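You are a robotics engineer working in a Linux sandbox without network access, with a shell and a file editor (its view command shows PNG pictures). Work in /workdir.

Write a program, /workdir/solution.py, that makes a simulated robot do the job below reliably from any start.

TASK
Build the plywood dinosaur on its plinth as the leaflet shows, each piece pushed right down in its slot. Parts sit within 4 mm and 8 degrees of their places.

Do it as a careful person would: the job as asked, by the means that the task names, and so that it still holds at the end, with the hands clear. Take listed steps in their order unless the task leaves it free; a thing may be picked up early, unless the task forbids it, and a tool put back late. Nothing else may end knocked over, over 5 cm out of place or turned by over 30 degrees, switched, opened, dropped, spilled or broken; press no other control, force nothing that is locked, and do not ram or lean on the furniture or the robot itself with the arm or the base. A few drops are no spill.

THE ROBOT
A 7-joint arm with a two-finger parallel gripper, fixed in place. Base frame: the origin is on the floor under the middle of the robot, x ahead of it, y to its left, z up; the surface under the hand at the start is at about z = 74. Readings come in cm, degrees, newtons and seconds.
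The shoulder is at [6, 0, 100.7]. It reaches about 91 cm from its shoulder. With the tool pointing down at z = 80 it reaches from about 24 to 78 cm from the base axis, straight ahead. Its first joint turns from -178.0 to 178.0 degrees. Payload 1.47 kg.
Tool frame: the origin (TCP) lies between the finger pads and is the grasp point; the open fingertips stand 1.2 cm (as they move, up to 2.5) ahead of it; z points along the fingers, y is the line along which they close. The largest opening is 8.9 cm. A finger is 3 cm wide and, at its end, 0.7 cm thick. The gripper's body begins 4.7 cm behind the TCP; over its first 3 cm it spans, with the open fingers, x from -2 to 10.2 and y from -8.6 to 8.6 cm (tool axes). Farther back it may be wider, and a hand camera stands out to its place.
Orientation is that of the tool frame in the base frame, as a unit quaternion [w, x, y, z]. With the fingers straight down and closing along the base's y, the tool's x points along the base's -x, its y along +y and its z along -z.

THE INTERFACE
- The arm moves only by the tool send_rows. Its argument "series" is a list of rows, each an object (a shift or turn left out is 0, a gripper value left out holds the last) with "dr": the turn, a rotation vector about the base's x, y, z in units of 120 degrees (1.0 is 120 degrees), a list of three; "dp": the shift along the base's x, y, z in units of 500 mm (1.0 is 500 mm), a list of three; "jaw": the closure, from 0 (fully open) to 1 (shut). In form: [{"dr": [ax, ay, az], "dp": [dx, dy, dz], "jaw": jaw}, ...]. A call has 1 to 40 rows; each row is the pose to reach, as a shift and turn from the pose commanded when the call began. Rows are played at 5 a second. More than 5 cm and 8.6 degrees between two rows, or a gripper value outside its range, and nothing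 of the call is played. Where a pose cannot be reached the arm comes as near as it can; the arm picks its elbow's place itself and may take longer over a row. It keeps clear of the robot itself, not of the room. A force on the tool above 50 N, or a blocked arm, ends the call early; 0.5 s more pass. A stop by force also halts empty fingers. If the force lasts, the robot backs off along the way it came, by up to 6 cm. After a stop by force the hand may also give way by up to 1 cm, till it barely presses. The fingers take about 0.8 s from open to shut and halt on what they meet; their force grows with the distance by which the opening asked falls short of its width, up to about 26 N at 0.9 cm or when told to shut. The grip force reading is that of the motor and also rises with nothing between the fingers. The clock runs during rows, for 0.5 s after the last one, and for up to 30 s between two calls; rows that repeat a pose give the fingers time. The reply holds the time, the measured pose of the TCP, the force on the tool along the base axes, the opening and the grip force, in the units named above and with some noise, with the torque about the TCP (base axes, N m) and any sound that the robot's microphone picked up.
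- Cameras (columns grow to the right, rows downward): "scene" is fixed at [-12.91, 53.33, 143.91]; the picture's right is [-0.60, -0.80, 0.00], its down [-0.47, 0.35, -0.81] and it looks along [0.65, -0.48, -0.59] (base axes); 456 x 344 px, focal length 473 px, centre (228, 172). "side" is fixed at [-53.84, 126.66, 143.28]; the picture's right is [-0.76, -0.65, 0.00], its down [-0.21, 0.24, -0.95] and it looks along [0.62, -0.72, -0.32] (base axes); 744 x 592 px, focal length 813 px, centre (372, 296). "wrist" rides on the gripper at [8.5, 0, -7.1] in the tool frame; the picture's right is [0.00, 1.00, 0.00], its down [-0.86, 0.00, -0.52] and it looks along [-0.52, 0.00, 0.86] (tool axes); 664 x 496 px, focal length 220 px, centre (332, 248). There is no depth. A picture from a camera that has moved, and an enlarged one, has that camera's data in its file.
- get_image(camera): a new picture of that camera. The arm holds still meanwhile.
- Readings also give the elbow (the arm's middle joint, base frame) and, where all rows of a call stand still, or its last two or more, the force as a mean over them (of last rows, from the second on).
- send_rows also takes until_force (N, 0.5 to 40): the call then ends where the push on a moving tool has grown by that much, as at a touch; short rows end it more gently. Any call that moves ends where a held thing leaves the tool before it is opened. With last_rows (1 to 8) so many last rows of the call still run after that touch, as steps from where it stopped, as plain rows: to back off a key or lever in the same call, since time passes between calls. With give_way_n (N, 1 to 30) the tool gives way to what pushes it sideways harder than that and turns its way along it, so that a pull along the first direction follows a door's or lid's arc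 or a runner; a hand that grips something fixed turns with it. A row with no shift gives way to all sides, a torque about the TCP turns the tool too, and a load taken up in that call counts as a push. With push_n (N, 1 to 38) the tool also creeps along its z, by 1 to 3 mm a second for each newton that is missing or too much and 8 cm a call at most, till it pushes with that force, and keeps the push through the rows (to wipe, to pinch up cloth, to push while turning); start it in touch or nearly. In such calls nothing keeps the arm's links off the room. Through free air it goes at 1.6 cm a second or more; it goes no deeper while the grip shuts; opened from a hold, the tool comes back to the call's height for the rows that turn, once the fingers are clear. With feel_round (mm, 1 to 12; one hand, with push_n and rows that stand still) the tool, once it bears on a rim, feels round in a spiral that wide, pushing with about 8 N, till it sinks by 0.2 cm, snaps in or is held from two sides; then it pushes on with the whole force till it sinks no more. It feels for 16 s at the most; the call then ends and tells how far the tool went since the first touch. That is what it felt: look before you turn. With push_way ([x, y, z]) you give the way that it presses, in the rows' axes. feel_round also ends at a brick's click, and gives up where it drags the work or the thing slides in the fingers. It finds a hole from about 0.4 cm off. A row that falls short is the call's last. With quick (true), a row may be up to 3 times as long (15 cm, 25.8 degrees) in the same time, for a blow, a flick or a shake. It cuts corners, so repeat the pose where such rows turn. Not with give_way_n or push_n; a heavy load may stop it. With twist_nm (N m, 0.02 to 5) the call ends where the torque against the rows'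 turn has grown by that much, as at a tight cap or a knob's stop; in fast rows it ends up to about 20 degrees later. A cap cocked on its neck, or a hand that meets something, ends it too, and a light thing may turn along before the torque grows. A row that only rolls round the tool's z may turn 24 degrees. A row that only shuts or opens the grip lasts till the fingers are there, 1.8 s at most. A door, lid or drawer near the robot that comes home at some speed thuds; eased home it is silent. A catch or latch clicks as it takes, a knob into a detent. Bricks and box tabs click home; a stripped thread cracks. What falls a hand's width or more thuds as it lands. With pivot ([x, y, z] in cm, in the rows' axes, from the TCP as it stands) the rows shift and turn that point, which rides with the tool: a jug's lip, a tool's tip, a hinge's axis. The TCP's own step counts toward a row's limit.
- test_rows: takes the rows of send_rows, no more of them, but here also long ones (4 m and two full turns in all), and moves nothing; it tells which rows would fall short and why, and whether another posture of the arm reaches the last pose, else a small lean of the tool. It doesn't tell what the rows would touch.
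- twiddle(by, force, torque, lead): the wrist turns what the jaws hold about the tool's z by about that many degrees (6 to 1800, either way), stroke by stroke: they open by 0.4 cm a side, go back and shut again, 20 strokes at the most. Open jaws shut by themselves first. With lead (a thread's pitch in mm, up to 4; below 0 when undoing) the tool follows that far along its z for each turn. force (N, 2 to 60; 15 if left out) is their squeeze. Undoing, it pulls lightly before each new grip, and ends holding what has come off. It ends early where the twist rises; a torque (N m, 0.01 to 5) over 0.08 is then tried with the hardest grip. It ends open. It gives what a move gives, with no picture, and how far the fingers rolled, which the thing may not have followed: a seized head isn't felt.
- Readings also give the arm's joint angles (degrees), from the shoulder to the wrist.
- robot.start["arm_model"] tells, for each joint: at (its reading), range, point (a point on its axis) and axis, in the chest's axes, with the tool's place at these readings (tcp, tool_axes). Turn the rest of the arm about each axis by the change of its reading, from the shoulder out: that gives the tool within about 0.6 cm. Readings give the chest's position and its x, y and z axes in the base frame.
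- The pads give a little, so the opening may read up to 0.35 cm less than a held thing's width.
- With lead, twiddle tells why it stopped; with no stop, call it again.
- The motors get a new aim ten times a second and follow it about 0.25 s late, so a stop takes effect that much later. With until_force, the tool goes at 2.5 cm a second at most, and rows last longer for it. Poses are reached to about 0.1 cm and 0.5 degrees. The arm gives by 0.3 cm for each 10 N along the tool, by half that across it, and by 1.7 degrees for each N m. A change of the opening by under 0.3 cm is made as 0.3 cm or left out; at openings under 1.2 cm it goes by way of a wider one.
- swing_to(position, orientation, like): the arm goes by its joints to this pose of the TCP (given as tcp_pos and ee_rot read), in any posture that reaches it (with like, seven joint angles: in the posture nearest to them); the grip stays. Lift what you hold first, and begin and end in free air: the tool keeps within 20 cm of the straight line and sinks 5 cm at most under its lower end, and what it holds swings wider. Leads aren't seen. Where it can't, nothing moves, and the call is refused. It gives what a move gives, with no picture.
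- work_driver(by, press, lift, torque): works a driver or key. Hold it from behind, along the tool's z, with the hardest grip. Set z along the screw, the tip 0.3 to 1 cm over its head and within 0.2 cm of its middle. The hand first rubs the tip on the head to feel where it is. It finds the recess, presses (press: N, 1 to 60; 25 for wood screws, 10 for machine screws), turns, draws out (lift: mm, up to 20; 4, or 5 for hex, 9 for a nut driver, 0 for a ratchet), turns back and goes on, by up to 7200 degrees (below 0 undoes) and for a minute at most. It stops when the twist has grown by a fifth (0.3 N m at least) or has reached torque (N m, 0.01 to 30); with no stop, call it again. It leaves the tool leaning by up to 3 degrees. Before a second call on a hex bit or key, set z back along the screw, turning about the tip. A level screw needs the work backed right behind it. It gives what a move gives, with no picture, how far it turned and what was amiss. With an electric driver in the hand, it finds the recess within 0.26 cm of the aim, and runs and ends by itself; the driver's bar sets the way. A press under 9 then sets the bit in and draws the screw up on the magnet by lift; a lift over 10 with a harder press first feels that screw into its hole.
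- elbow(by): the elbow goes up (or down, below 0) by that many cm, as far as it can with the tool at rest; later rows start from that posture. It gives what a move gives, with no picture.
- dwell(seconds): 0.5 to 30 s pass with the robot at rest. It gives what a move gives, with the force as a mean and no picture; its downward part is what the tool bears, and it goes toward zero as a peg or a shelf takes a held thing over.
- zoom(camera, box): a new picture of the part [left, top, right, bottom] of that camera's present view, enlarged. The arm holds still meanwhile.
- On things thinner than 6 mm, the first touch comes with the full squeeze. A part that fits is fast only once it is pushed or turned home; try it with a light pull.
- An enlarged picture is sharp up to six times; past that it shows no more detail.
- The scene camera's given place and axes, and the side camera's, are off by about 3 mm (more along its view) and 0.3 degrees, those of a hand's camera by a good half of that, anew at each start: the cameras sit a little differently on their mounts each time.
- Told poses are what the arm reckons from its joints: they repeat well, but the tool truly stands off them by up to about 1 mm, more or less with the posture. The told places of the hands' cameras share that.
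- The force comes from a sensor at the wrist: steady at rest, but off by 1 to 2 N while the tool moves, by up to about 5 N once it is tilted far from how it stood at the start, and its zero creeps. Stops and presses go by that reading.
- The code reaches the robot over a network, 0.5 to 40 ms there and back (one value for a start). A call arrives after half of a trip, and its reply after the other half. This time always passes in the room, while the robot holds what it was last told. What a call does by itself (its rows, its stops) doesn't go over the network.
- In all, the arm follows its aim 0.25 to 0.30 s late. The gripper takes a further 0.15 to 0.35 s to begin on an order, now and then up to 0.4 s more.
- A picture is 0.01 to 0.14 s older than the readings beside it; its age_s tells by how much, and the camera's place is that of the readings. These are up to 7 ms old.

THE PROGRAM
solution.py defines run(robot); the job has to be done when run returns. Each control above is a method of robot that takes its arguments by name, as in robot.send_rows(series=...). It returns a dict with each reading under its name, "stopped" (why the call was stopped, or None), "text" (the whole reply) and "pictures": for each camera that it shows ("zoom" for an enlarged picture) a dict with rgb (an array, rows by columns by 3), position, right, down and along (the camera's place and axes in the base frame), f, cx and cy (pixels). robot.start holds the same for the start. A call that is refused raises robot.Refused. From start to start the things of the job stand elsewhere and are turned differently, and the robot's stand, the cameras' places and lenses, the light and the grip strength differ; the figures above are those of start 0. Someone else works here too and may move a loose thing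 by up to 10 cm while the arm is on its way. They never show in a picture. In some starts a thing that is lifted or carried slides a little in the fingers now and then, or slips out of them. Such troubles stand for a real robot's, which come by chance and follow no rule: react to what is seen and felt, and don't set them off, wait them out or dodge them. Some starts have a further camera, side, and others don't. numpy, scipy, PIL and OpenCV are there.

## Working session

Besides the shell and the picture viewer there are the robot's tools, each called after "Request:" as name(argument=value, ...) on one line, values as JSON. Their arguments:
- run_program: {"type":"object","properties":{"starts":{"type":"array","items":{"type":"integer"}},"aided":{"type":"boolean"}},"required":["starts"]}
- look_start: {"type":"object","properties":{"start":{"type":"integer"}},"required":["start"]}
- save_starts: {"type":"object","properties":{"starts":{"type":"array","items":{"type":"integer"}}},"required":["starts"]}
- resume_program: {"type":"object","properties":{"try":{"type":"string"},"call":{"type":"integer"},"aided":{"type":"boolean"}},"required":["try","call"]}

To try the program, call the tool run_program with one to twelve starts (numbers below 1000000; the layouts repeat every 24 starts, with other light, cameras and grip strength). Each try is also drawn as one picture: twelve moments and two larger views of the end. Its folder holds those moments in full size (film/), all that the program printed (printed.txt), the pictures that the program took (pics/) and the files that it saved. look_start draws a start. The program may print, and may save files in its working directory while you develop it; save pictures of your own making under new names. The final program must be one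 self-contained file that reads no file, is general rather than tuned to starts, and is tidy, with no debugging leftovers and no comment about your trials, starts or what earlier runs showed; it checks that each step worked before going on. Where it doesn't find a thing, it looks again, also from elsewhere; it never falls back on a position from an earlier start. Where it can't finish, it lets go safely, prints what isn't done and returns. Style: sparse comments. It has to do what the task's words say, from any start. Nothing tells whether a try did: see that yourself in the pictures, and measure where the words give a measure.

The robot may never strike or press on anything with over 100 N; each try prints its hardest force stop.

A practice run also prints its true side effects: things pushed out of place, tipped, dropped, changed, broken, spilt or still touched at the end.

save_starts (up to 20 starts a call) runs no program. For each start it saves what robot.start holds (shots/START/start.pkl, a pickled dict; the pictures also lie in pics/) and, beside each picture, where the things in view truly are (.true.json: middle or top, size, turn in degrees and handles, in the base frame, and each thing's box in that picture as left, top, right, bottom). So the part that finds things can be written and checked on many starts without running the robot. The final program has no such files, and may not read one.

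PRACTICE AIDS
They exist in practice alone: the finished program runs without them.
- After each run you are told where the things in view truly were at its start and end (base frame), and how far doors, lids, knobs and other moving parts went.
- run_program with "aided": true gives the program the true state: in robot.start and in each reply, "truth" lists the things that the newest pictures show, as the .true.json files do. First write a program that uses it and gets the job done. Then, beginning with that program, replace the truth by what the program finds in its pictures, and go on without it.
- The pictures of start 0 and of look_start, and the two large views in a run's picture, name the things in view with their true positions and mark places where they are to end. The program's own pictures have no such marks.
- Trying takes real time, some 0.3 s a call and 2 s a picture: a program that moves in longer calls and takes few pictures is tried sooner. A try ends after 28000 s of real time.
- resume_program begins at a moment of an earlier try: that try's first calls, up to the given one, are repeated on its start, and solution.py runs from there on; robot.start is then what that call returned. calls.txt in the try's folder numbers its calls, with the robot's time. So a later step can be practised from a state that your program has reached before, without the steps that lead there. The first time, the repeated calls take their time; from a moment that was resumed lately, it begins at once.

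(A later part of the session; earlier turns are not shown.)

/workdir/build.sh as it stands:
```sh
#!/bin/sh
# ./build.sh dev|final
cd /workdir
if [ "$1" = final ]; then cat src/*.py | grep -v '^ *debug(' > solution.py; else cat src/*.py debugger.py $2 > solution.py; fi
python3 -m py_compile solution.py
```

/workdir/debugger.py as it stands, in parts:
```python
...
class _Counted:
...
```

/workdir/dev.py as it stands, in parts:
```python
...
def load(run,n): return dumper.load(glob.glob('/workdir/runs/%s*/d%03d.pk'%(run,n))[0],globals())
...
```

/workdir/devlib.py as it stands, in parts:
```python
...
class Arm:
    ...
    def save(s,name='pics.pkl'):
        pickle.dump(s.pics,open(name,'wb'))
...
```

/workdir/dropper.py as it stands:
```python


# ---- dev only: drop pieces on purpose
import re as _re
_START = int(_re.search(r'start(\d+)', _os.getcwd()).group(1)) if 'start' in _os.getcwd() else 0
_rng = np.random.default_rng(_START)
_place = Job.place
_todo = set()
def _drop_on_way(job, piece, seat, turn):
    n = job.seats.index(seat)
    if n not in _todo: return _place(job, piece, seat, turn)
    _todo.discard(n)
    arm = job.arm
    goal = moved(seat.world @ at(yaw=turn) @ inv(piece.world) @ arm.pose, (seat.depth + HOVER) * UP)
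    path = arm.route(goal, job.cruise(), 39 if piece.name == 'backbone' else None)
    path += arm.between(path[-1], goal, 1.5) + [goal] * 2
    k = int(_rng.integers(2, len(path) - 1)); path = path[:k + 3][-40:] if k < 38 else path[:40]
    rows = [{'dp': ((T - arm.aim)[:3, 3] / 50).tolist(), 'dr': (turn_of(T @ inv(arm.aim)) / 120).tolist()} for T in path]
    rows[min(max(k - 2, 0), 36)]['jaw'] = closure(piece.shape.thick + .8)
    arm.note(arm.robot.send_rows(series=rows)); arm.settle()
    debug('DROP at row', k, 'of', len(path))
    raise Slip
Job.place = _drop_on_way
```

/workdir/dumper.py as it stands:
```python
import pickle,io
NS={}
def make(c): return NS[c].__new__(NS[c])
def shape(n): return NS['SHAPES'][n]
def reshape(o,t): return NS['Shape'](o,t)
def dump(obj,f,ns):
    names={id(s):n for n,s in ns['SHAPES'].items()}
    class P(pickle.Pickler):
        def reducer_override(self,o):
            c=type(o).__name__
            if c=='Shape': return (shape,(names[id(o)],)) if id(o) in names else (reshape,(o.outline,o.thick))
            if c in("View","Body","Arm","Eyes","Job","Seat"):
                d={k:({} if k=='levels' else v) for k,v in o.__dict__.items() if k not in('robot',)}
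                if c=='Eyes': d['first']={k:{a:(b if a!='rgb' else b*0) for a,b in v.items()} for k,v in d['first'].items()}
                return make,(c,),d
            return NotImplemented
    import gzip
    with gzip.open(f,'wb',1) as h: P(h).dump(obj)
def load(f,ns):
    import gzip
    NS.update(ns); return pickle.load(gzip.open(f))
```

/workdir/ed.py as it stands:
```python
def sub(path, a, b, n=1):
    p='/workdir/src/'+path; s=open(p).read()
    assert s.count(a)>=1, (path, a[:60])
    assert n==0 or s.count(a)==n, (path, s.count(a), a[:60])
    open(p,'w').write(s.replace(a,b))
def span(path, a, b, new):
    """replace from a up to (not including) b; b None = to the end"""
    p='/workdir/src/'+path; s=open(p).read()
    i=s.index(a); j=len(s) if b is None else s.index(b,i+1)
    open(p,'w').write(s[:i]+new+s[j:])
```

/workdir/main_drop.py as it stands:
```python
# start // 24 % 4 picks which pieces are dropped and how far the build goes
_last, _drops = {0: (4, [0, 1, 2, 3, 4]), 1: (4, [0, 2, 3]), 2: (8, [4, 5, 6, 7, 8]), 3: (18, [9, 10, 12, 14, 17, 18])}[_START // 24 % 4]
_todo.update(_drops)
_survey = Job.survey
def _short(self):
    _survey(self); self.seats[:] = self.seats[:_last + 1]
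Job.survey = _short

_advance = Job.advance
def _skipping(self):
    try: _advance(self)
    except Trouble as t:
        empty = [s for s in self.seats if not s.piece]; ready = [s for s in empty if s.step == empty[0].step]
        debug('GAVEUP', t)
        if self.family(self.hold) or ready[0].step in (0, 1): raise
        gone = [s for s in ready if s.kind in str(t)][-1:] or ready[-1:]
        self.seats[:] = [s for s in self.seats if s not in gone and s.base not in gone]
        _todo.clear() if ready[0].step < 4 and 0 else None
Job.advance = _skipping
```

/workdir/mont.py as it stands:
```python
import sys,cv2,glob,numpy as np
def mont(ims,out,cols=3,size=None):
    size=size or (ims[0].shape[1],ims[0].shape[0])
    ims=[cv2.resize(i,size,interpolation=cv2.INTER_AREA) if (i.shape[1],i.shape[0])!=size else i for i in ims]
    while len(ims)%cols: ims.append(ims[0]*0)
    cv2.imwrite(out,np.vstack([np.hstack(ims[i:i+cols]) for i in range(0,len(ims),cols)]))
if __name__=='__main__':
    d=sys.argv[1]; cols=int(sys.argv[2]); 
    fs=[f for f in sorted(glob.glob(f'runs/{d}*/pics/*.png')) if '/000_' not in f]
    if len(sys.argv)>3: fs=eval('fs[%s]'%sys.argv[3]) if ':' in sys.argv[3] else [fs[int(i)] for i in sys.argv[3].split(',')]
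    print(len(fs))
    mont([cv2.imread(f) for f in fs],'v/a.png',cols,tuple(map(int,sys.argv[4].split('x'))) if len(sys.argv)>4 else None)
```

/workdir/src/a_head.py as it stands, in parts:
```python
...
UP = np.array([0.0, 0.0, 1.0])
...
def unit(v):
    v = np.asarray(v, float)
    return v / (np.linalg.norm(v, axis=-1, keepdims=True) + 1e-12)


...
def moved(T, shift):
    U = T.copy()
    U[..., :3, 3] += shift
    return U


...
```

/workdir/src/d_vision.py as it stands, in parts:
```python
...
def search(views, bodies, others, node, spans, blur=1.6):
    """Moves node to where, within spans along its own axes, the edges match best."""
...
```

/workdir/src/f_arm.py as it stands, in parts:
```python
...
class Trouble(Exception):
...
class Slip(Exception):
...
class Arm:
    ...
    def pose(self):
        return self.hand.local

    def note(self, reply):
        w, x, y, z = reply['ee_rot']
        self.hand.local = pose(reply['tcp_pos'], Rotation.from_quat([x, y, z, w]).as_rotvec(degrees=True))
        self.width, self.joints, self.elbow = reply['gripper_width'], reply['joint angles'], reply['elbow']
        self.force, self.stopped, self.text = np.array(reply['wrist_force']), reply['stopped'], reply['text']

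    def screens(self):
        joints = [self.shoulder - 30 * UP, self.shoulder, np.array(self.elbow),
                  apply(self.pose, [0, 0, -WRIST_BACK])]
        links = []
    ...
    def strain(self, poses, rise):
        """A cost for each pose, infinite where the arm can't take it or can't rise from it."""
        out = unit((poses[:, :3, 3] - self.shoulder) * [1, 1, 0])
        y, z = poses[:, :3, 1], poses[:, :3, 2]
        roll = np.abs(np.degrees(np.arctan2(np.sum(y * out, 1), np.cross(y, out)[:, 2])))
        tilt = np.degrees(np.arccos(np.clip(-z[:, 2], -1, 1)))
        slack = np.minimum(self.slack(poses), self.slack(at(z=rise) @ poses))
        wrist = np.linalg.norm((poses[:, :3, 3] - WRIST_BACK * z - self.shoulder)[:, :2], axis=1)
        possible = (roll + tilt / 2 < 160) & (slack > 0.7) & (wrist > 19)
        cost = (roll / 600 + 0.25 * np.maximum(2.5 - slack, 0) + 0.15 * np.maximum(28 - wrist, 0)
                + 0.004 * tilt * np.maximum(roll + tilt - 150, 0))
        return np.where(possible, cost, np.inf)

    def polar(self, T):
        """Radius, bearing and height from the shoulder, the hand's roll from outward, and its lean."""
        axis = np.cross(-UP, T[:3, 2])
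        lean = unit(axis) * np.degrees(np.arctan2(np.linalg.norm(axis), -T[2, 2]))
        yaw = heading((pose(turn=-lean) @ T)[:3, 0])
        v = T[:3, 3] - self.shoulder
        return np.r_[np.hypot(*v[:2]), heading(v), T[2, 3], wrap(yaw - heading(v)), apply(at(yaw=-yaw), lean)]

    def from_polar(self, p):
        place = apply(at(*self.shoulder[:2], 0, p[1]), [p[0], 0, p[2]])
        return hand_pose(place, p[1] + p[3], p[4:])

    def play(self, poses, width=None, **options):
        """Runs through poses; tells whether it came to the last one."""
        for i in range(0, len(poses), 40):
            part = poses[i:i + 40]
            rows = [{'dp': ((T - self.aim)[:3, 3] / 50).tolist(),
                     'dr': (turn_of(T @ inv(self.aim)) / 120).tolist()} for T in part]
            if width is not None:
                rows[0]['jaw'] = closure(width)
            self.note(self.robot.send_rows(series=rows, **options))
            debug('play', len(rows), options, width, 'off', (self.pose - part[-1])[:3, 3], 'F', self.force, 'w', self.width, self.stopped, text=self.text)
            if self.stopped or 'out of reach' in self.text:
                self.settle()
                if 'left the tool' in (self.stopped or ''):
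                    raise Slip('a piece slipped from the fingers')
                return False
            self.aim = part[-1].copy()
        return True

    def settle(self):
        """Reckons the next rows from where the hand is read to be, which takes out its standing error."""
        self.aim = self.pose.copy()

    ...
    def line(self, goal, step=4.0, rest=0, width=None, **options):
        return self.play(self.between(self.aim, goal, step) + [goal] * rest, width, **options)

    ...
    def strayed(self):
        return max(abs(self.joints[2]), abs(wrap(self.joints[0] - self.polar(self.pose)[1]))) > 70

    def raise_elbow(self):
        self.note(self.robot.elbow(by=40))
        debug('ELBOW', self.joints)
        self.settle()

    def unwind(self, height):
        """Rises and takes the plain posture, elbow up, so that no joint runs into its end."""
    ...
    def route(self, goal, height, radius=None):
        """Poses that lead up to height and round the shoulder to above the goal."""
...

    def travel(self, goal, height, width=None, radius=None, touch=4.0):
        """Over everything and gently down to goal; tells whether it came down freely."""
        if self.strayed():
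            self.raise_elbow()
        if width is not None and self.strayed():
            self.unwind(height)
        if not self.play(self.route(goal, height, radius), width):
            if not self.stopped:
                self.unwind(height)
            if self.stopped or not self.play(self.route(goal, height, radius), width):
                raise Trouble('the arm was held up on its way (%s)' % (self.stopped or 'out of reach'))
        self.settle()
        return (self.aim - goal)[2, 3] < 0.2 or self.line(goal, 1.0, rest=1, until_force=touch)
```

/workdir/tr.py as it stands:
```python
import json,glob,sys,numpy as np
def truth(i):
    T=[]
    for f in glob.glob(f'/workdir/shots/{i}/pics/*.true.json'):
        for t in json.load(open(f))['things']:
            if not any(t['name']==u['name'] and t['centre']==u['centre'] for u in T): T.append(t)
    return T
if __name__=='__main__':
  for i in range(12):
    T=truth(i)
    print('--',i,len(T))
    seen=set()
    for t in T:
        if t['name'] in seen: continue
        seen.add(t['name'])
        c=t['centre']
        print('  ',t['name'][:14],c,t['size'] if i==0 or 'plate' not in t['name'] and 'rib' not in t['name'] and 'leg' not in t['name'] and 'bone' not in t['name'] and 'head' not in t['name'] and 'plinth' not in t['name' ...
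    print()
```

```bash
cd /workdir && cat > t32.py <<'EOF'
from dev import *
import re,os
rows=[]
for d in sorted(glob.glob('runs/03[2-9]*')+glob.glob('runs/04*')):
    if not os.path.exists(d+'/texts.txt'): continue
    prev=None
    for t in open(d+'/texts.txt'):
        g=lambda key:eval(re.search(key+r': (\[[^\]]*\])',t)[1])
        try: p,q,j,e=g('tcp_pos'),g('ee_rot'),g('joint angles'),g('elbow')
        except: continue
        R=Rotation.from_quat(q[1:]+q[:1]).as_matrix(); w=np.array(p)-24.7*R[:,2]-[6,0,100.7]
        out=unit(w*[1,1,0]); lean=np.degrees(np.arcsin(R[:,2]@out)); side=np.degrees(np.arcsin(np.cross(out,R[:,2])[2]))
        r=(np.hypot(*w[:2]),w[2],lean,side,*j,e[2],'out of reach' in t)
        if prev is not None and abs(prev[6])<70 and abs(r[6])>=70: print(os.path.basename(d),np.round(r[:4]).astype(int),np.round(prev[4:11]).astype(int),np.round(r[4:12]).astype(int))
        rows.append(r+(abs(prev[6]) if prev else 0,)); prev=r
rows=np.array(rows); np.save('v/post.npy',rows)
print(len(rows))
for lo in range(15,65,5):
    s=''
    for l in range(-40,60,15):
        m=(rows[:,0]>=lo)&(rows[:,0]<lo+5)&(rows[:,2]>=l)&(rows[:,2]<l+15)&(rows[:,1]<8)
        s+=' %4d/%3d'%(m.sum(),np.quantile(np.abs(rows[m,6]),.75) if m.any() else 0)
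    print(lo,s)
EOF
python3 t32.py; python3 - <<'EOF'
import pickle
s=pickle.load(open('/workdir/shots/0/start.pkl','rb')); 
for k,v in s['arm_model'].items(): print(k,v)
EOF
```

```text
033_start148 [48 27  0  0] [ 42 -24  23 149  32  10 -24] [-42   0  71 107   0  73  90 130]
033_start148 [ 37  13  29 -26] [ 54  67  44  58  -5  45 -65] [-16 -30  76 145  15  11  29 127]
033_start148 [49 27  0  0] [ 18 -17  54 116  14  75 -92] [  3   6  72 104  -6  74   4 130]
033_start148 [ 39  -1 -19  31] [ 87 -32 -62 136   8  73 -19] [ 123  -26 -104  145   11   48  -36  127]
033_start149 [59 18  0  0] [ -7  -9  60 142  12  43 -76] [-92 -38 120  86  33  75  57 122]
033_start149 [ 29   2  22 -29] [ 35 -36  41 158  -8  23 141] [ -6 -30  80 162 -32  -4 171 126]
033_start149 [ 30   2  22 -30] [ 26 -41  52 158  11  22 128] [ -4 -30  80 162 -27  -3 167 126]
033_start149 [ 29   2  22 -29] [ 27 -42  51 159  13  22 126] [ -4 -31  78 163 -30  -4 169 127]
033_start149 [ 30   3  20 -31] [ 42 -33  32 157 -24  26 155] [ -3 -30  77 162 -31   0 173 127]
033_start175 [50 27  0  0] [ 11  32  59  79 -27  84 -29] [-12  19  83 102 -19  77 -66 128]
033_start176 [48 27  0  0] [ 38 -24  22 149  33  10 -25] [-48   1  72 106  -1  74  91 130]
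033_start177 [49 24 -2 30] [-91   8  56 144 -64   3  56] [-81  60 104 108 -32  74 -59 117]
033_start177 [28 -1 18 32] [ -8 -45 -38 154   0  36  44] [ 39 -35 -94 165   9  -8  17 124]
033_start177 [ 34  -1  23 -28] [ 18 -26  29 145 -24  31 149] [-55 -33 106 154 -15  -9 159 124]
033_start178 [50 18  0  0] [ 27  62  60  68 -52  76 -52] [-26  20  71 111 -22  64  15 128]
033_start178 [54 16  0  0] [ -5  62  31  49 -28  74  77] [-15  43  77 100 -44  74 -56 121]
033_start178 [55  9  0  0] [-10  51  66 106 -54  62 -51] [-12  47  70 104 -48  66 -54 119]
033_start178 [ 39   3  30 -21] [  5 -20  68 139  -5  16 127] [-44 -24 112 140 -41  -5 164 127]
033_start178 [43 -1 24 27] [  28   -6  -37  127   39   34 -159] [ 113  -38 -124  136  -11   -3 -136  122]
033_start179 [60 15  0  0] [-45   0  59 107   0  73  90] [ 24  55  75  85 -54  81 -41 117]
033_start179 [56  5  0  0] [ 24  62  69  90 -60  71 -39] [ 18  59  72 102 -61  69 -34 115]
033_start179 [49 27  5  0] [142  22 -62 136 -46   2 171] [175 -25 -90 103 -27  74 103 127]
033_start179 [ 39   8  32 -28] [ 16 -22  66 138 -20  14 143] [-14 -24  93 139 -47   1 174 127]
033_start179 [ 39   8  32 -28] [ 16 -23  67 138 -16  13 140] [-12 -24  91 140 -42   0 168 127]
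033_start179 [ 39   7  32 -28] [ 18 -22  65 138 -20  14 143] [-14 -24  93 140 -49   1 175 127]
033_start179 [ 34  14  45 -24] [ 63   6  17 100  -2  74 -79] [  -4   73  111  142 -118   81  175  111]
033_start192 [55 15  0  0] [-84   0  48 106   0  74  90] [-32  43  74 101 -44  72 -19 121]
033_start192 [ 30  -1  24 -27] [-34 -32  57 161   2  10 134] [-76 -32 102 163  -1 -13 147 125]
033_start192 [ 40  10  -2 -38] [  -8   17    1  118   23   63 -139] [-56 -29  80 140 -13  42   4 127]
033_start193 [55 15  0  0] [-11   0  32 106   0  74  90] [  21   41   72  100  -42   71 -131  122]
033_start193 [56 15  0  0] [ 31  44  35  90 -29  55  22] [  21   44   73   98  -44   72 -119  121]
033_start194 [48 27  0  0] [ 20 -25  25 149  35  11 -26] [-86 -10  90 106  11  75  81 130]
033_start194 [47 27  0  0] [ 97  20 -69  95  20  78 -14] [ 118   29 -102  108   29   80   58  127]
035_start220 [70 10 17 31] [ 29  31  45 104 -48  48  75] [ 55  76  71  43 -40  62 -48 106]
035_start220 [37 14 36  1] [ 54  81  68  46 -40  56 -51] [-60  17 108 140 -52  14  38 129]
036_start216 [55 15  0  0] [-79   1  43 106   0  74  90] [-32  42  72 100 -42  70 -20 122]
036_start216 [46 18  0  0] [-29  46  66 104 -48  62 -17] [-95  30  95 120 -33  67 -24 126]
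036_start216 [48 22  0  0] [-10  39  58 109 -40  55  -5] [-74   5  82 114  -5  66 -30 130]
036_start216 [52 21  0  0] [-60  16  62 111 -16  63  30] [-33  31  79 102 -32  74 -18 125]
036_start216 [49 25  0  0] [-26  39  66 112 -42  58 -13] [-76   7  71 107  -7  70  19 130]
036_start216 [44 21  0  0] [-72  13  68 114 -14  62  24] [-69  17 109 121 -18  66 -25 129]
036_start216 [43 24  0  0] [-31  19  65 132 -25  43 -20] [-109   33  110  119  -32   76  -25  126]
036_start217 [48 27  0  0] [ 29 -25  28 148  39  11 -30] [-74 -15  87 106  15  75  78 129]
036_start217 [ 50  14  25 -24] [  7  -8  58 143  16   6  -7] [-53 -29 115 117   6  23  39 125]
036_start218 [49 15  0  0] [-54   1  64 106   0  74  91] [ 12  31  80 116 -35  63  32 125]
036_start218 [45  6  0  0] [ 21  38  64 129 -51  45  44] [ 13  32  73 129 -43  49  39 125]
036_start219 [59 15  0  0] [-38   1  47 106   0  74  90] [ 16  49  72  90 -48  77 -44 118]
036_start219 [54 10  0  0] [ 10  52  69 107 -55  63 -37] [  7  48  73 105 -50  67 -39 119]
036_start221 [39 15  0  0] [ 17  52  60  85 -46  70 -64] [-54  29 112 136 -32  60 -42 127]
036_start222 [48 27  0  0] [-23 -25  27 148  36  11 -27] [-128  -15   88  106   15   76   78  129]
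036_start224 [49 20  0  0] [  7  22  57 106 -21  62 -60] [ 17  22  82 112 -24  66 -98 128]
036_start226 [66 15  0  0] [-40  49  46  82 -37  65  70] [ 27  62  70  62 -57  88 -51 113]
036_start226 [50 18  0  0] [ 25  67  68  68 -60  80 -49] [-32  35  85 110 -38  71  26 124]
036_start226 [50 11  0  0] [-24  43  69 116 -48  57  32] [-27  38  75 115 -42  62  29 123]
036_start227 [48 27  0  0] [ 27 -24  23 149  33  10 -25] [-58   1  73 106  -1  74  91 130]
037_start192 [55 15  0  0] [-85   0  49 106   0  73  90] [-32  44  75 100 -45  72 -18 121]
037_start192 [44 32  0  0] [-30  49  69 105 -51  64 -15] [-114   21  116  106  -19   84   27  129]
037_start192 [ 29  -1  25 -27] [-19 -26  33 161 -40  12 163] [-76 -35  94 163 -27 -15 166 125]
037_start192 [ 29  -1  24 -27] [-33 -32  53 162  -1   9 -45] [-77 -31  99 164  -6 -14 -30 125]
037_start192 [39  8 -3 -7] [-50 -33  61 132  22  68  92] [-64 -23  84 142  22  46  97 128]
037_start192 [55 20  0  0] [  63   16  -54  105   14   66 -154] [ 73  56 -91  92  56  90  91 117]
037_start193 [49 27  0  0] [ -3  29  68  86 -27  83  17] [-19  36  96 102 -36  84 -54 125]
037_start194 [48 27  0  0] [ 21 -25  24 149  36  10 -27] [-85 -12  88 106  12  75  80 129]
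037_start194 [ 35   0 -10 -26] [  0  -4  68 154 -30  37 -50] [ -1   4  72 151 -45  46 -36 130]
037_start194 [ 52   9 -38   1] [  6 -12  69 151 -22  46 -51] [-76 -41 107 105  26 102  64 122]
038_start148 [48 27  0  0] [ 41 -24  23 149  33  10 -24] [-46   2  76 106  -2  74  92 130]
038_start148 [ 39  14  27 -22] [ 57  73  51  50 -20  50 -57] [-72   9 128 136 -58  29  78 130]
038_start148 [ 30   1  35 -12] [ 19 -31  46 154  35  14 -26] [-59 -15 122 161   5 -24   2 128]
038_start148 [54 27  0  0] [ 33  28  48  78 -20  83  12] [ 21  28  70  89 -26  82 -62 126]
038_start149 [59 18  0  0] [-12  -8  65 143  11  41 -75] [-92 -38 121  87  34  74  57 122]
038_start149 [28 -3 41  6] [ 22 -21  11 156  48   3 -45] [ 146  -38 -116  158   28  -46  -49  123]
038_start149 [20 -1 38 -6] [ 73 -47 -14 172 -34  20 -61] [ 128  -21  -76  161 -140   19   33  128]
038_start149 [27 -1  3 38] [ 51 -49 -40 161   9  47  14] [ 83 -33 -78 168  21  14 -13 126]
038_start149 [40  3 -1 -1] [  71  -14  -16  130   -5   64 -175] [ 164  -18 -113  142  -30   36 -158  128]
038_start149 [36  3  0  0] [100 -35 -50 135 -27  71 -67] [131 -10 -92 150 -20  30 -76 129]
038_start149 [ 40  -1 -20  31] [ 75 -24 -59 133  15  75 -26] [ 125  -22 -112  142   16   50  -40  127]
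038_start150 [30  4 32 28] [ 62 -32 -54 157   2   5  16] [ 92 -32 -88 161   4 -14   5 126]
038_start150 [ 29  -1  25 -26] [ 16 -31  22 155 -26  25 147] [-57 -34  96 161 -28 -16 166 125]
038_start175 [ 40   8  18 -33] [ 21 -21  64 138 -23  29 161] [ -4 -21  89 141 -34  18 174 128]
038_start175 [35 -1 31 20] [  44  -22  -36  145   12   19 -127] [ 122  -34 -112  150   27  -19 -156  124]
038_start175 [53 27  0  0] [ 76  29 -52  79  22  83 -14] [ 92  28 -78  94  27  81  61 126]
038_start176 [48 27  0  0] [ 37 -24  23 149  34   9 -25] [-56   2  82 106  -2  74  92 130]
038_start177 [63 25  0  0] [ -59  -20   42  154  135   29 -135] [-176  -60   92   63   62  102   28  115]
038_start178 [50 18  0  0] [ 27  63  60  68 -52  76 -52] [-25  20  70 112 -21  63  14 128]
038_start178 [55 16  0  0] [ -4  62  30  50 -27  72  76] [-15  42  76 100 -43  73 -56 122]
038_start178 [37 15  0  0] [-11  46  69 104 -47  66 -54] [-102   25  128  142  -23   56   88  129]
038_start178 [43  6  0  0] [-15 -26  70 126  27  66 -41] [-42 -22 104 136  33  43 -43 127]
038_start179 [60 15  0  0] [-48   1  62 106   0  74  90] [ 24  55  76  85 -54  81 -42 116]
038_start179 [56  5  0  0] [ 25  62  69  90 -60  72 -39] [ 18  59  72 101 -61  69 -34 115]
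038_start179 [49 27  5  0] [135  23 -58 134 -54   0 176] [175 -20 -92 104 -22  72 100 128]
038_start179 [49 27  4  1] [133  23 -56 133 -55   0 176] [175 -27 -88 103 -28  75 104 127]
038_start179 [49 27  5  0] [139  23 -61 135 -43  -1 166] [176 -22 -92 104 -24  72 101 128]
039_start148 [48 27  0  0] [ 42 -24  23 149  32  10 -24] [-44   1  73 106  -1  74  91 130]
040_start148 [48 27  0  0] [ 41 -24  23 149  32  10 -24] [-46   0  75 106   0  73  90 130]
040_start148 [54 27  0  0] [138   1 -67 106   1  74 -81] [120  30 -74  89  29  83 -19 125]
040_start148 [48 27  0  0] [122   9 -40 137 -85  40  43] [168 -13 -90 105 -14  75 -69 129]
040_start148 [48 27  0  0] [110  19 -56  91  16  79 -11] [128   0 -72 107   0  74  80 130]
040_start148 [ 41  10  17 -33] [108   0 -53 106   0  74  80] [-15 -28  89 139 -11  20 157 127]
040_start148 [48 27  0  0] [107  19 -53  90  15  78 -10] [127   2 -73 106   2  74  79 130]
040_start148 [ 41  10  18 -32] [ 72   1 -17 106   0  74  80] [-16 -28  88 140  -9  18 154 127]
040_start148 [ 41  10  18 -32] [ 52   3   2 103   0  74  80] [-18 -27  90 138 -12  19 156 127]
040_start148 [ 41  10  19 -32] [ 55   1  15 105   0  74 -80] [-18 -26  90 138 -13  18 157 127]
040_start149 [36 12 41  5] [ 43  57  56  75 -48  72 -30] [-81   6 137 147   9  -4  76 130]
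040_start149 [33  6 42  5] [  6  16  52 152  18 -26  63] [-16   7  71 153   5 -17  77 130]
040_start149 [52  4  8 54] [ 43  43  39  88 -30  60  50] [ -7  54  74 116   6  30   6 117]
040_start149 [52  1  8 54] [ -3  62  67 116   3  24   1] [ -5  57  71 116   4  27   3 115]
040_start149 [58 27  0  0] [ 36  31  57  79 -26  84  15] [ 37  40  73  78 -38  89 -58 122]
040_start149 [57 27  0  0] [ 35  31  56  78 -25  84  15] [ 32  37  75  82 -36  87 -58 123]
040_start149 [57 27  0  0] [ 34  33  60  78 -28  85  17] [ 33  41  77  80 -40  89 -56 122]
040_start149 [57 27  0  0] [ 35  30  56  79 -25  83  15] [ 33  37  74  82 -36  87 -58 123]
040_start149 [56 27  0  0] [ 36  29  53  79 -23  83  14] [ 32  34  71  84 -32  85 -60 124]
040_start149 [57 27  0  0] [ 32  33  62  78 -29  85  17] [ 31  41  79  82 -40  89 -56 122]
041_start177 [27 -3 29 28] [  9 -45 -41 158 -11  22 -28] [  69  -34 -110  166   -4  -25  -52  124]
041_start177 [28 18 30 27] [ 12  51 -58 149 -56 -74  31] [  49   37 -113  134  -99  -73   74  125]
11540
15     0/  0    0/  0    0/  0    0/  0    0/  0    4/ 12    0/  0
20     0/  0    0/  0    0/  0    0/  0    1/ 52   18/ 86    0/  0
25     0/  0    1/ 42   47/ 27   30/ 65   82/ 98   26/117    6/ 47
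30     0/  0    7/ 48  120/ 25    0/  0   73/ 95   19/127    0/  0
35     7/ 20   57/ 29  160/ 42   35/ 37   57/123   18/ 45    0/  0
40    11/ 29   27/ 51  316/ 25  200/ 17   73/ 22    0/  0    0/  0
45     5/106    2/ 12  524/ 33   32/ 25   60/ 37    0/  0    0/  0
50     5/117   24/ 11  639/ 34  266/ 47   17/ 48    0/  0    0/  0
55     0/  0    7/ 47  616/ 36   30/ 46    0/  0    0/  0    0/  0
60     0/  0    6/  7  650/ 32   13/ 35    0/  0    0/  0    0/  0
at [-41.26, -13.33, 7.9, 113.13, 1.84, 80.1, 146.12]
range [[-175.0, 175.0], [-116.0, 118.0], [-175.0, 175.0], [-3.0, 181.0], [-175.0, 175.0], [-95.0, 178.0], [-175.0, 175.0]]
point [[6.0, 0.0, 0.0], [6.0, 0.0, 0.0], [0.92, 4.46, 28.51], [5.2, 1.66, 29.71], [34.45, -17.69, 31.45], [34.45, -17.69, 31.45], [40.76, -21.92, 21.74]]
axis [[0.0, 0.0, 1.0], [0.6594, 0.7518, 0.0], [-0.1734, 0.1521, 0.973], [0.5527, 0.8328, -0.0317], [0.8178, -0.5492, -0.1721], [0.5576, 0.8301, 0.0], [-0.0001, 0.0001, -1.0]]
slides [False, False, False, False, False, False, False]
tcp [40.76, -21.92, 6.76]
tool_axes [[-1.0, 0.0002, 0.0001], [0.0002, 1.0, 0.0001], [-0.0001, 0.0001, -1.0]]
```

```bash
cd /workdir && grep -c UNWOUND runs/03[3-9]*/log.txt runs/04*/log.txt | grep -v ":0" | tr '\n' ' '; sed -n '668,678p' runs/041_start177/calls.txt | cut -c1-420; grep -il refus runs/03[3-9]*/calls.txt; head -3 runs/041_start177/calls.txt | cut -c1-300
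```

```text
runs/033_start148/log.txt:2 runs/033_start149/log.txt:5 runs/033_start175/log.txt:1 runs/033_start176/log.txt:1 runs/033_start177/log.txt:1 runs/033_start178/log.txt:1 runs/033_start179/log.txt:5 runs/033_start192/log.txt:1 runs/033_start194/log.txt:1 runs/035_start220/log.txt:1 runs/036_start216/log.txt:3 runs/036_start217/log.txt:2 runs/036_start221/log.txt:1 runs/036_start222/log.txt:1 runs/036_start227/log.txt:1 runs/037_start192/log.txt:1 runs/037_start193/log.txt:1 runs/037_start194/log.txt:2 runs/038_start148/log.txt:3 runs/038_start149/log.txt:5 runs/038_start175/log.txt:1 runs/038_start176/log.txt:1 runs/038_start177/log.txt:1 runs/038_start178/log.txt:1 runs/038_start179/log.txt:3 runs/040_start148/log.txt:8 runs/040_start149/log.txt:1 668 1285.5 s elbow
669 1287.2 s send_rows
670 1288.2 s send_rows
671 1289.0 s elbow
672 1289.8 s send_rows
673 1290.7 s elbow
674 1291.4 s send_rows
675 1292.2 s elbow
676 1295.8 s send_rows
677 1306.2 s send_rows
678 1307.3 s send_rows
1 2.7 s send_rows
2 2.7 s get_image
3 6.8 s send_rows
```

```bash
cd /workdir && cat > main_exp.py <<'EOF'


def run(robot):
    arm = Arm(_Counted(robot))
    def show(tag): print(tag, np.round(arm.pose[:3, 3]), np.round(arm.joints), round(arm.elbow[2]), arm.width)
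    def swing(goal, like):
        x, y, z, w = Rotation.from_matrix(goal[:3, :3]).as_quat()
        try:
            arm.note(robot.swing_to(position=goal[:3, 3].tolist(), orientation=[w, x, y, z], like=like)); arm.settle(); show('swung'); return True
        except robot.Refused as e: print('refused', str(e)[:300])
    show('start')
    arm.line(moved(arm.aim, 14 * UP)); show('up')
    p = arm.polar(arm.pose); print(p)
    for radius, bearing, z, roll in [(44, p[1], 107, -150), (44, p[1], 107, -90), (44, p[1], 107, 0), (50, p[1] + 30, 112, -90), (40, p[1] + 30, 120, 0), (30, p[1], 125, 0), (55, 10, 107, 0)]:
        goal = arm.from_polar([radius, bearing, z, roll, 0, 0, 0])
        print(radius, bearing, z, roll)
        if swing(goal, [bearing, 0, 0, 105, 0, 75, -roll]): break
EOF
sh build.sh dev main_exp.py
```

```text
(no output)
```

Request:
resume_program(try="041_start177", call=666, aided=true)

```text
start 177: the program ran to its end; ended at 1286 s after 8 calls; force stops 0; side effects: dino spikes0 is still touched; picture: runs/042_start177/film.png
truly, at the start (base frame, cm): dinosaur plinth middle [53.8, 1.9, 75.0], turned -92.0 degrees; narrow leg piece middle [57.2, 38.0, 78.8], turned -83.0 degrees; wide leg piece middle [58.5, 26.5, 78.8], turned -83.0 degrees; backbone piece middle [34.3, 3.9, 79.4], turned -82.0 degrees; head piece middle [31.0, 29.6, 75.7], turned -153.0 degrees; small rib piece middle [44.4, 36.0, 78.3], turned -83.0 degrees; yellow back plate middle [41.7, -23.7, 77.1], turned -88.0 degrees; yellow back plate middle [47.5, -30.9, 77.1], turned -88.0 degrees; large rib piece middle [50.8, 37.0, 79.0], turned -83.0 degrees; orange back plate middle [42.0, -31.2, 77.7], turned -88.0 degrees; orange back plate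 middle [47.2, -23.5, 77.7], turned -88.0 degrees; large rib piece middle [52.1, 25.5, 79.0], turned -83.0 degrees; orange back plate middle [47.9, -38.4, 77.7], turned -88.0 degrees; orange back plate middle [53.0, -30.7, 77.7], turned -88.0 degrees; small rib piece middle [45.6, 25.1, 78.3], turned -83.0 degrees; yellow back plate middle [42.4, -38.7, 77.1], turned -88.0 degrees
truly, at the end (base frame, cm): dinosaur plinth middle [53.7, 1.9, 75.0], turned -93.0 degrees; narrow leg piece middle [54.2, 11.9, 78.8], turned 177.0 degrees; wide leg piece middle [53.4, -3.1, 78.8], turned 177.0 degrees; backbone piece middle [53.6, 0.0, 84.3], turned -93.0 degrees; head piece middle [54.6, 20.8, 84.8], turned -93.0 degrees; small rib piece middle [54.0, 9.3, 84.8], turned 177.0 degrees; yellow back plate middle [51.5, -5.6, 89.3], turned -93.0 degrees; yellow back plate middle [55.9, 9.2, 88.2], turned 87.0 degrees; large rib piece middle [53.8, 4.3, 85.8], turned 178.0 degrees; orange back plate middle [55.6, 4.3, 90.5], turned 88.0 degrees; orange back plate middle [55.4, -0.7, 90.9], turned -92.0 degrees; large rib piece middle [53.6, -0.6, 86.2], turned 178.0 degrees; orange back plate middle [52.0, 4.4, 90.5], turned 87.0 degrees; orange back plate middle [51.8, -0.6, 90.9], turned 88.0 degrees; small rib piece middle [53.3, -5.6, 85.9], turned 178.0 degrees; yellow back plate middle [52.3, 9.5, 88.2], turned 87.0 degrees
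start [ 40. -24.  91.] [  31.  118. -128.  131.  -88.  -95.  175.] 90 3.56
up [ 40. -24. 105.] [  33.   87. -133.  115. -111.  -86.  174.] 106 3.56
[ 41.77 -34.61 105.05 -49.59  -1.16 -40.97   0.  ]
44 -34.61448096043996 107 -150
refused it found no way there; nothing moved
44 -34.61448096043996 107 -90
refused it found no way there; nothing moved
44 -34.61448096043996 107 0
refused it found no way there; nothing moved
50 -4.614480960439963 112 -90
refused it found no way there; nothing moved
40 -4.614480960439963 120 0
refused it found no way there; nothing moved
30 -34.61448096043996 125 0
refused it found no way there; nothing moved
55 10 107 0
refused it found no way there; nothing moved
```

```bash
cd /workdir && cat > e1.py <<'EOF'
from ed import *
span('f_arm.py', '    def travel(self', None, '''    def travel(self, goal, height, width=None, radius=None, touch=4.0):
        """Over everything and gently down to goal; tells whether it came down freely."""
        if self.strayed():
            self.play(self.route(self.aim, height))
        flipped = self.joints[5] < 30
        if self.strayed() and not flipped:
            self.raise_elbow()
        for again in (False, True):
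            if again or (self.strayed() and (flipped or width is not None)):
                self.unwind(height)
            above = self.play(self.route(goal, height, radius), width)
            self.settle()
            if above and ((self.aim - goal)[2, 3] < 0.2 or self.line(goal, 1.0, rest=1, until_force=touch)):
                return True
            if self.stopped:
                break
        if not above:
            raise Trouble('the arm was held up on its way (%s)' % (self.stopped or 'out of reach'))
        return False


''')
sub('f_arm.py', '''        self.force, self.stopped, self.text = np.array(reply['wrist_force']), reply['stopped'], reply['text']
''', '''        self.force, self.stopped, self.text = np.array(reply['wrist_force']), reply['stopped'], reply['text']
        if 'left the tool' in (self.stopped or ''):
            self.settle()
            raise Slip('a piece slipped from the fingers')
''')
sub('f_arm.py', '''                if 'left the tool' in (self.stopped or ''):
                    raise Slip('a piece slipped from the fingers')
                return False''', '''                return False''')
sub('f_arm.py', '''        cost = (roll / 600 + 0.25 * np.maximum(2.5 - slack, 0) + 0.15 * np.maximum(28 - wrist, 0)
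                + 0.004 * tilt * np.maximum(roll + tilt - 150, 0))''', '''        cramp = 28 + 20 * np.maximum(np.sum(z * out, 1), 0) - wrist
        cost = (roll / 600 + 0.25 * np.maximum(2.5 - slack, 0) + 0.15 * np.maximum(cramp, 0)
                + 0.004 * tilt * np.maximum(roll + tilt - 150, 0))''')
EOF
python3 e1.py; tail -3 src/f_arm.py | cat -A | tail -3; head -2 src/g_eyes.py; cat dropper.py main_drop.py > v/m.py; sh build.sh dev v/m.py
```

```text
        return False$
$
$
class Eyes:
    def __init__(self, robot, arm):
```

Request:
run_program(starts=[177,194,148,149,175,179], aided=true)

```text
start 177: the program ran to its end; ended at 1125 s after 586 calls; force stops 0; side effects: none; picture: runs/043_start177/film.png
truly, at the start (base frame, cm): dinosaur plinth middle [53.8, 1.9, 75.0], turned -92.0 degrees; narrow leg piece middle [57.2, 38.0, 78.8], turned -83.0 degrees; wide leg piece middle [58.5, 26.5, 78.8], turned -83.0 degrees; backbone piece middle [34.3, 3.9, 79.4], turned -82.0 degrees; head piece middle [31.0, 29.6, 75.7], turned -153.0 degrees; small rib piece middle [44.4, 36.0, 78.3], turned -83.0 degrees; yellow back plate middle [41.7, -23.7, 77.1], turned -88.0 degrees; yellow back plate middle [47.5, -30.9, 77.1], turned -88.0 degrees; large rib piece middle [50.8, 37.0, 79.0], turned -83.0 degrees; orange back plate middle [42.0, -31.2, 77.7], turned -88.0 degrees; orange back plate middle [47.2, -23.5, 77.7], turned -88.0 degrees; large rib piece middle [52.1, 25.5, 79.0], turned -83.0 degrees; orange back plate middle [47.9, -38.4, 77.7], turned -88.0 degrees; orange back plate middle [53.0, -30.7, 77.7], turned -88.0 degrees; small rib piece middle [45.6, 25.1, 78.3], turned -83.0 degrees; yellow back plate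 middle [42.4, -38.7, 77.1], turned -88.0 degrees
truly, at the end (base frame, cm): dinosaur plinth middle [53.8, 1.9, 75.0], turned -92.0 degrees; narrow leg piece middle [54.2, 11.9, 78.8], turned 178.0 degrees; wide leg piece middle [53.6, -3.1, 78.8], turned 178.0 degrees; backbone piece middle [53.7, 0.0, 84.3], turned -92.0 degrees; head piece middle [54.5, 20.9, 84.8], turned -92.0 degrees; small rib piece middle [54.0, 9.4, 84.8], turned 178.0 degrees; yellow back plate middle [55.8, 9.3, 88.3], turned 88.0 degrees; yellow back plate middle [54.6, -11.5, 76.3], turned 23.0 degrees; large rib piece middle [53.8, 4.4, 85.8], turned 178.0 degrees; orange back plate middle [55.6, 4.3, 90.5], turned 88.0 degrees; orange back plate middle [55.4, -0.7, 90.9], turned -92.0 degrees; large rib piece middle [53.6, -0.6, 86.2], turned 178.0 degrees; orange back plate middle [52.0, 4.4, 90.5], turned 87.0 degrees; orange back plate middle [51.8, -0.6, 90.9], turned 88.0 degrees; small rib piece middle [53.4, -5.6, 85.9], turned 178.0 degrees; yellow back plate middle [52.3, 9.4, 88.2], turned -92.0 degrees
The dinosaur is built.

start 194: the program ran to its end; ended at 357 s after 192 calls; force stops 0; side effects: none; picture: runs/043_start194/film.png
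truly, at the start (base frame, cm): dinosaur plinth middle [46.2, 35.3, 75.0], turned -48.0 degrees; narrow leg piece middle [23.1, 64.7, 78.8], turned -38.0 degrees; wide leg piece middle [32.1, 57.6, 78.8], turned -38.0 degrees; backbone piece middle [30.5, 19.4, 79.4], turned -42.0 degrees; head piece middle [11.3, 47.3, 75.7], turned 76.0 degrees; small rib piece middle [15.4, 54.2, 78.3], turned -38.0 degrees; yellow back plate middle [59.5, 14.1, 77.1], turned -50.0 degrees; yellow back plate middle [68.6, 11.8, 77.1], turned -50.0 degrees; large rib piece middle [19.2, 59.5, 79.0], turned -38.0 degrees; orange back plate middle [64.3, 8.3, 77.7], turned -50.0 degrees; orange back plate middle [63.8, 17.6, 77.7], turned -50.0 degrees; large rib piece middle [28.3, 52.3, 79.0], turned -38.0 degrees; orange back plate middle [73.3, 6.1, 77.7], turned -50.0 degrees; orange back plate middle [72.8, 15.3, 77.7], turned -50.0 degrees; small rib piece middle [24.0, 47.4, 78.3], turned -38.0 degrees; yellow back plate middle [69.1, 2.5, 77.1], turned -50.0 degrees
truly, at the end (base frame, cm): dinosaur plinth middle [46.2, 35.4, 75.0], turned -48.0 degrees; narrow leg piece middle [39.5, 42.8, 78.8], turned -138.0 degrees; wide leg piece middle [49.5, 31.7, 78.8], turned -138.0 degrees; backbone piece middle [30.5, 19.4, 79.4], turned -42.0 degrees; head piece middle [11.3, 47.3, 75.7], turned 76.0 degrees; small rib piece middle [15.4, 54.2, 78.3], turned -38.0 degrees; yellow back plate middle [59.9, 14.0, 77.1], turned -51.0 degrees; yellow back plate middle [66.9, 9.5, 76.1], turned -48.0 degrees; large rib piece middle [19.2, 59.5, 79.0], turned -38.0 degrees; orange back plate middle [64.6, 8.2, 77.7], turned -51.0 degrees; orange back plate middle [64.1, 17.5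, 77.7], turned -51.0 degrees; large rib piece middle [28.3, 52.3, 79.0], turned -38.0 degrees; orange back plate middle [73.6, 5.9, 77.7], turned -51.0 degrees; orange back plate middle [73.1, 15.2, 77.7], turned -51.0 degrees; small rib piece middle [24.0, 47.4, 78.3], turned -38.0 degrees; yellow back plate middle [69.3, 2.4, 77.1], turned -51.0 degrees
Not finished: the arm was held up on its way (out of reach).
Still to be fitted: fern, backbone, head

start 148: the program ran to its end; ended at 848 s after 447 calls; force stops 0; side effects: none; picture: runs/043_start148/film.png
truly, at the start (base frame, cm): dinosaur plinth middle [34.1, 50.2, 75.0], turned 114.0 degrees; narrow leg piece middle [12.2, 79.0, 78.8], turned -43.0 degrees; wide leg piece middle [20.6, 71.1, 78.8], turned -43.0 degrees; backbone piece middle [22.5, 28.9, 79.4], turned -39.0 degrees; head piece middle [4.5, 49.4, 75.7], turned -51.0 degrees; small rib piece middle [3.6, 69.2, 78.3], turned -43.0 degrees; yellow back plate middle [45.8, 26.8, 77.1], turned -51.0 degrees; yellow back plate middle [54.8, 24.4, 77.1], turned -51.0 degrees; large rib piece middle [7.9, 74.1, 79.0], turned -43.0 degrees; orange back plate middle [50.5, 21.0, 77.7], turned -51.0 degrees; orange back plate middle [50.1, 30.3, 77.7], turned -51.0 degrees; large rib piece middle [16.3, 66.2, 79.0], turned -43.0 degrees; orange back plate middle [59.5, 18.5, 77.7], turned -51.0 degrees; orange back plate middle [59.1, 27.8, 77.7], turned -51.0 degrees; small rib piece middle [11.7, 61.6, 78.3], turned -43.0 degrees; yellow back plate middle [55.2, 15.1, 77.1], turned -51.0 degrees
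truly, at the end (base frame, cm): dinosaur plinth middle [34.1, 50.2, 75.0], turned 114.0 degrees; narrow leg piece middle [38.1, 41.0, 78.8], turned -156.0 degrees; wide leg piece middle [32.1, 54.7, 78.8], turned -156.0 degrees; backbone piece middle [33.3, 51.9, 84.3], turned 114.0 degrees; head piece middle [41.8, 32.8, 84.8], turned 114.0 degrees; small rib piece middle [37.1, 43.3, 84.8], turned -156.0 degrees; yellow back plate middle [45.8, 26.8, 77.1], turned -51.0 degrees; yellow back plate middle [54.8, 24.4, 77.1], turned -51.0 degrees; large rib piece middle [33.1, 52.5, 86.2], turned 24.0 degrees; orange back plate middle [50.5, 20.9, 77.7], turned -51.0 degrees; orange back plate middle [50.1, 30.2, 77.7], turned -51.0 degrees; large rib piece middle [35.1, 47.9, 85.8], turned 24.0 degrees; orange back plate middle [59.5, 18.5, 77.7], turned -51.0 degrees; orange back plate middle [59.1, 27.8, 77.7], turned -51.0 degrees; small rib piece middle [31.1, 57.0, 85.9], turned -156.0 degrees; yellow back plate middle [55.2, 15.1, 77.1], turned -51.0 degrees
The dinosaur is built.

start 149: the program ran to its end; ended at 900 s after 465 calls; force stops 0; side effects: none; picture: runs/043_start149/film.png
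truly, at the start (base frame, cm): dinosaur plinth middle [46.8, 42.5, 75.0], turned 148.0 degrees; narrow leg piece middle [17.2, 76.4, 78.8], turned -49.0 degrees; wide leg piece middle [24.7, 67.7, 78.8], turned -49.0 degrees; backbone piece middle [31.6, 28.3, 79.4], turned -61.0 degrees; head piece middle [9.7, 53.1, 75.7], turned -96.0 degrees; small rib piece middle [7.7, 67.6, 78.3], turned -49.0 degrees; yellow back plate middle [60.0, 11.5, 77.1], turned -19.0 degrees; yellow back plate middle [68.8, 14.3, 77.1], turned -19.0 degrees; large rib piece middle [12.4, 72.0, 79.0], turned -49.0 degrees; orange back plate middle [67.1, 9.1, 77.7], turned -19.0 degrees; orange back plate middle [61.7, 16.7, 77.7], turned -19.0 degrees; large rib piece middle [20.0, 63.3, 79.0], turned -49.0 degrees; orange back plate middle [75.9, 11.9, 77.7], turned -19.0 degrees; orange back plate middle [70.6, 19.5, 77.7], turned -19.0 degrees; small rib piece middle [14.9, 59.2, 78.3], turned -49.0 degrees; yellow back plate middle [74.2, 6.7, 77.1], turned -19.0 degrees
truly, at the end (base frame, cm): dinosaur plinth middle [46.8, 42.5, 75.0], turned 148.0 degrees; narrow leg piece middle [55.2, 37.2, 78.8], turned -122.0 degrees; wide leg piece middle [42.5, 45.2, 78.8], turned -122.0 degrees; backbone piece middle [45.1, 43.5, 84.3], turned 148.0 degrees; head piece middle [62.8, 32.4, 84.8], turned 148.0 degrees; small rib piece middle [53.1, 38.5, 84.8], turned 58.0 degrees; yellow back plate middle [59.9, 11.4, 77.1], turned -18.0 degrees; yellow back plate middle [68.8, 14.3, 77.1], turned -18.0 degrees; large rib piece middle [44.6, 43.8, 86.2], turned -122.0 degrees; orange back plate middle [67.1, 9.0, 77.7], turned -18.0 degrees; orange back plate middle [61.7, 16.6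, 77.7], turned -18.0 degrees; large rib piece middle [48.9, 41.2, 85.8], turned -122.0 degrees; orange back plate middle [75.9, 11.9, 77.7], turned -18.0 degrees; orange back plate middle [70.5, 19.5, 77.7], turned -18.0 degrees; small rib piece middle [40.4, 46.5, 85.9], turned 57.0 degrees; yellow back plate middle [74.2, 6.7, 77.1], turned -18.0 degrees
The dinosaur is built.

start 175: the program ran to its end; ended at 1168 s after 626 calls; force stops 0; side effects: none; picture: runs/043_start175/film.png
truly, at the start (base frame, cm): dinosaur plinth middle [42.4, 38.9, 75.0], turned -45.0 degrees; narrow leg piece middle [23.9, 72.4, 78.8], turned -55.0 degrees; wide leg piece middle [30.6, 63.0, 78.8], turned -55.0 degrees; backbone piece middle [26.8, 30.2, 79.4], turned -35.0 degrees; head piece middle [4.8, 45.5, 75.7], turned 110.0 degrees; small rib piece middle [13.6, 64.5, 78.3], turned -55.0 degrees; yellow back plate middle [53.0, 17.7, 77.1], turned -57.0 degrees; yellow back plate middle [61.7, 14.3, 77.1], turned -57.0 degrees; large rib piece middle [18.7, 68.5, 79.0], turned -55.0 degrees; orange back plate middle [57.1, 11.4, 77.7], turned -57.0 degrees; orange back plate middle [57.6, 20.6, 77.7], turned -57.0 degrees; large rib piece middle [25.5, 59.0, 79.0], turned -55.0 degrees; orange back plate middle [65.7, 8.0, 77.7], turned -57.0 degrees; orange back plate middle [66.3, 17.3, 77.7], turned -57.0 degrees; small rib piece middle [20.0, 55.5, 78.3], turned -55.0 degrees; yellow back plate middle [61.1, 5.0, 77.1], turned -57.0 degrees
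truly, at the end (base frame, cm): dinosaur plinth middle [42.4, 38.9, 75.0], turned -45.0 degrees; narrow leg piece middle [35.3, 45.9, 78.8], turned -135.0 degrees; wide leg piece middle [46.0, 35.3, 78.8], turned -135.0 degrees; backbone piece middle [43.8, 37.5, 84.3], turned -45.0 degrees; head piece middle [28.8, 52.2, 84.8], turned -45.0 degrees; small rib piece middle [37.1, 44.1, 84.8], turned -135.0 degrees; yellow back plate middle [38.3, 45.4, 88.3], turned 135.0 degrees; yellow back plate middle [35.8, 42.8, 88.2], turned 135.0 degrees; large rib piece middle [40.6, 40.6, 85.8], turned -134.0 degrees; orange back plate middle [41.9, 41.9, 90.5], turned 136.0 degrees; orange back plate middle [51.5, 31.8, 78.8], turned -51.0 degrees; large rib piece middle [44.2, 37.1, 86.2], turned -135.0 degrees; orange back plate middle [39.3, 39.3, 90.5], turned 136.0 degrees; orange back plate middle [42.8, 35.7, 90.8], turned -45.0 degrees; small rib piece middle [47.8, 33.6, 85.9], turned -135.0 degrees; yellow back plate middle [43.9, 39.5, 76.3], turned -77.0 degrees
The dinosaur is built.

start 179: the program ran to its end; ended at 1122 s after 618 calls; force stops 0; side effects: none; picture: runs/043_start179/film.png
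truly, at the start (base frame, cm): dinosaur plinth middle [46.1, 42.3, 75.0], turned -19.0 degrees; narrow leg piece middle [23.1, 74.5, 78.8], turned -37.0 degrees; wide leg piece middle [32.3, 67.6, 78.8], turned -37.0 degrees; backbone piece middle [32.3, 27.8, 79.4], turned -37.0 degrees; head piece middle [12.8, 46.5, 75.7], turned 174.0 degrees; small rib piece middle [15.7, 63.8, 78.3], turned -37.0 degrees; yellow back plate middle [54.5, 12.9, 77.1], turned -49.0 degrees; yellow back plate middle [63.6, 10.9, 77.1], turned -49.0 degrees; large rib piece middle [19.3, 69.2, 79.0], turned -37.0 degrees; orange back plate middle [59.4, 7.3, 77.7], turned -49.0 degrees; orange back plate middle [58.7, 16.5, 77.7], turned -49.0 degrees; large rib piece middle [28.6, 62.2, 79.0], turned -37.0 degrees; orange back plate middle [68.5, 5.2, 77.7], turned -49.0 degrees; orange back plate middle [67.8, 14.5, 77.7], turned -49.0 degrees; small rib piece middle [24.4, 57.2, 78.3], turned -37.0 degrees; yellow back plate middle [64.4, 1.6, 77.1], turned -49.0 degrees
truly, at the end (base frame, cm): dinosaur plinth middle [46.1, 42.3, 75.0], turned -19.0 degrees; narrow leg piece middle [36.6, 45.5, 78.8], turned -109.0 degrees; wide leg piece middle [50.8, 40.6, 78.8], turned -109.0 degrees; backbone piece middle [47.8, 41.6, 84.3], turned -19.0 degrees; head piece middle [28.0, 48.4, 84.8], turned -19.0 degrees; small rib piece middle [39.0, 44.7, 84.8], turned -109.0 degrees; yellow back plate middle [52.6, 38.1, 89.3], turned -20.0 degrees; yellow back plate middle [39.5, 46.4, 88.2], turned -19.0 degrees; large rib piece middle [43.7, 43.1, 85.8], turned -109.0 degrees; orange back plate middle [44.3, 44.8, 90.5], turned -19.0 degrees; orange back plate middle [49.0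, 43.2, 90.9], turned -19.0 degrees; large rib piece middle [48.4, 41.5, 86.2], turned -109.0 degrees; orange back plate middle [43.1, 41.4, 90.5], turned -19.0 degrees; orange back plate middle [47.9, 39.8, 90.9], turned -19.0 degrees; small rib piece middle [53.2, 39.8, 85.9], turned -109.0 degrees; yellow back plate middle [38.4, 43.0, 88.2], turned -19.0 degrees
The dinosaur is built.
```

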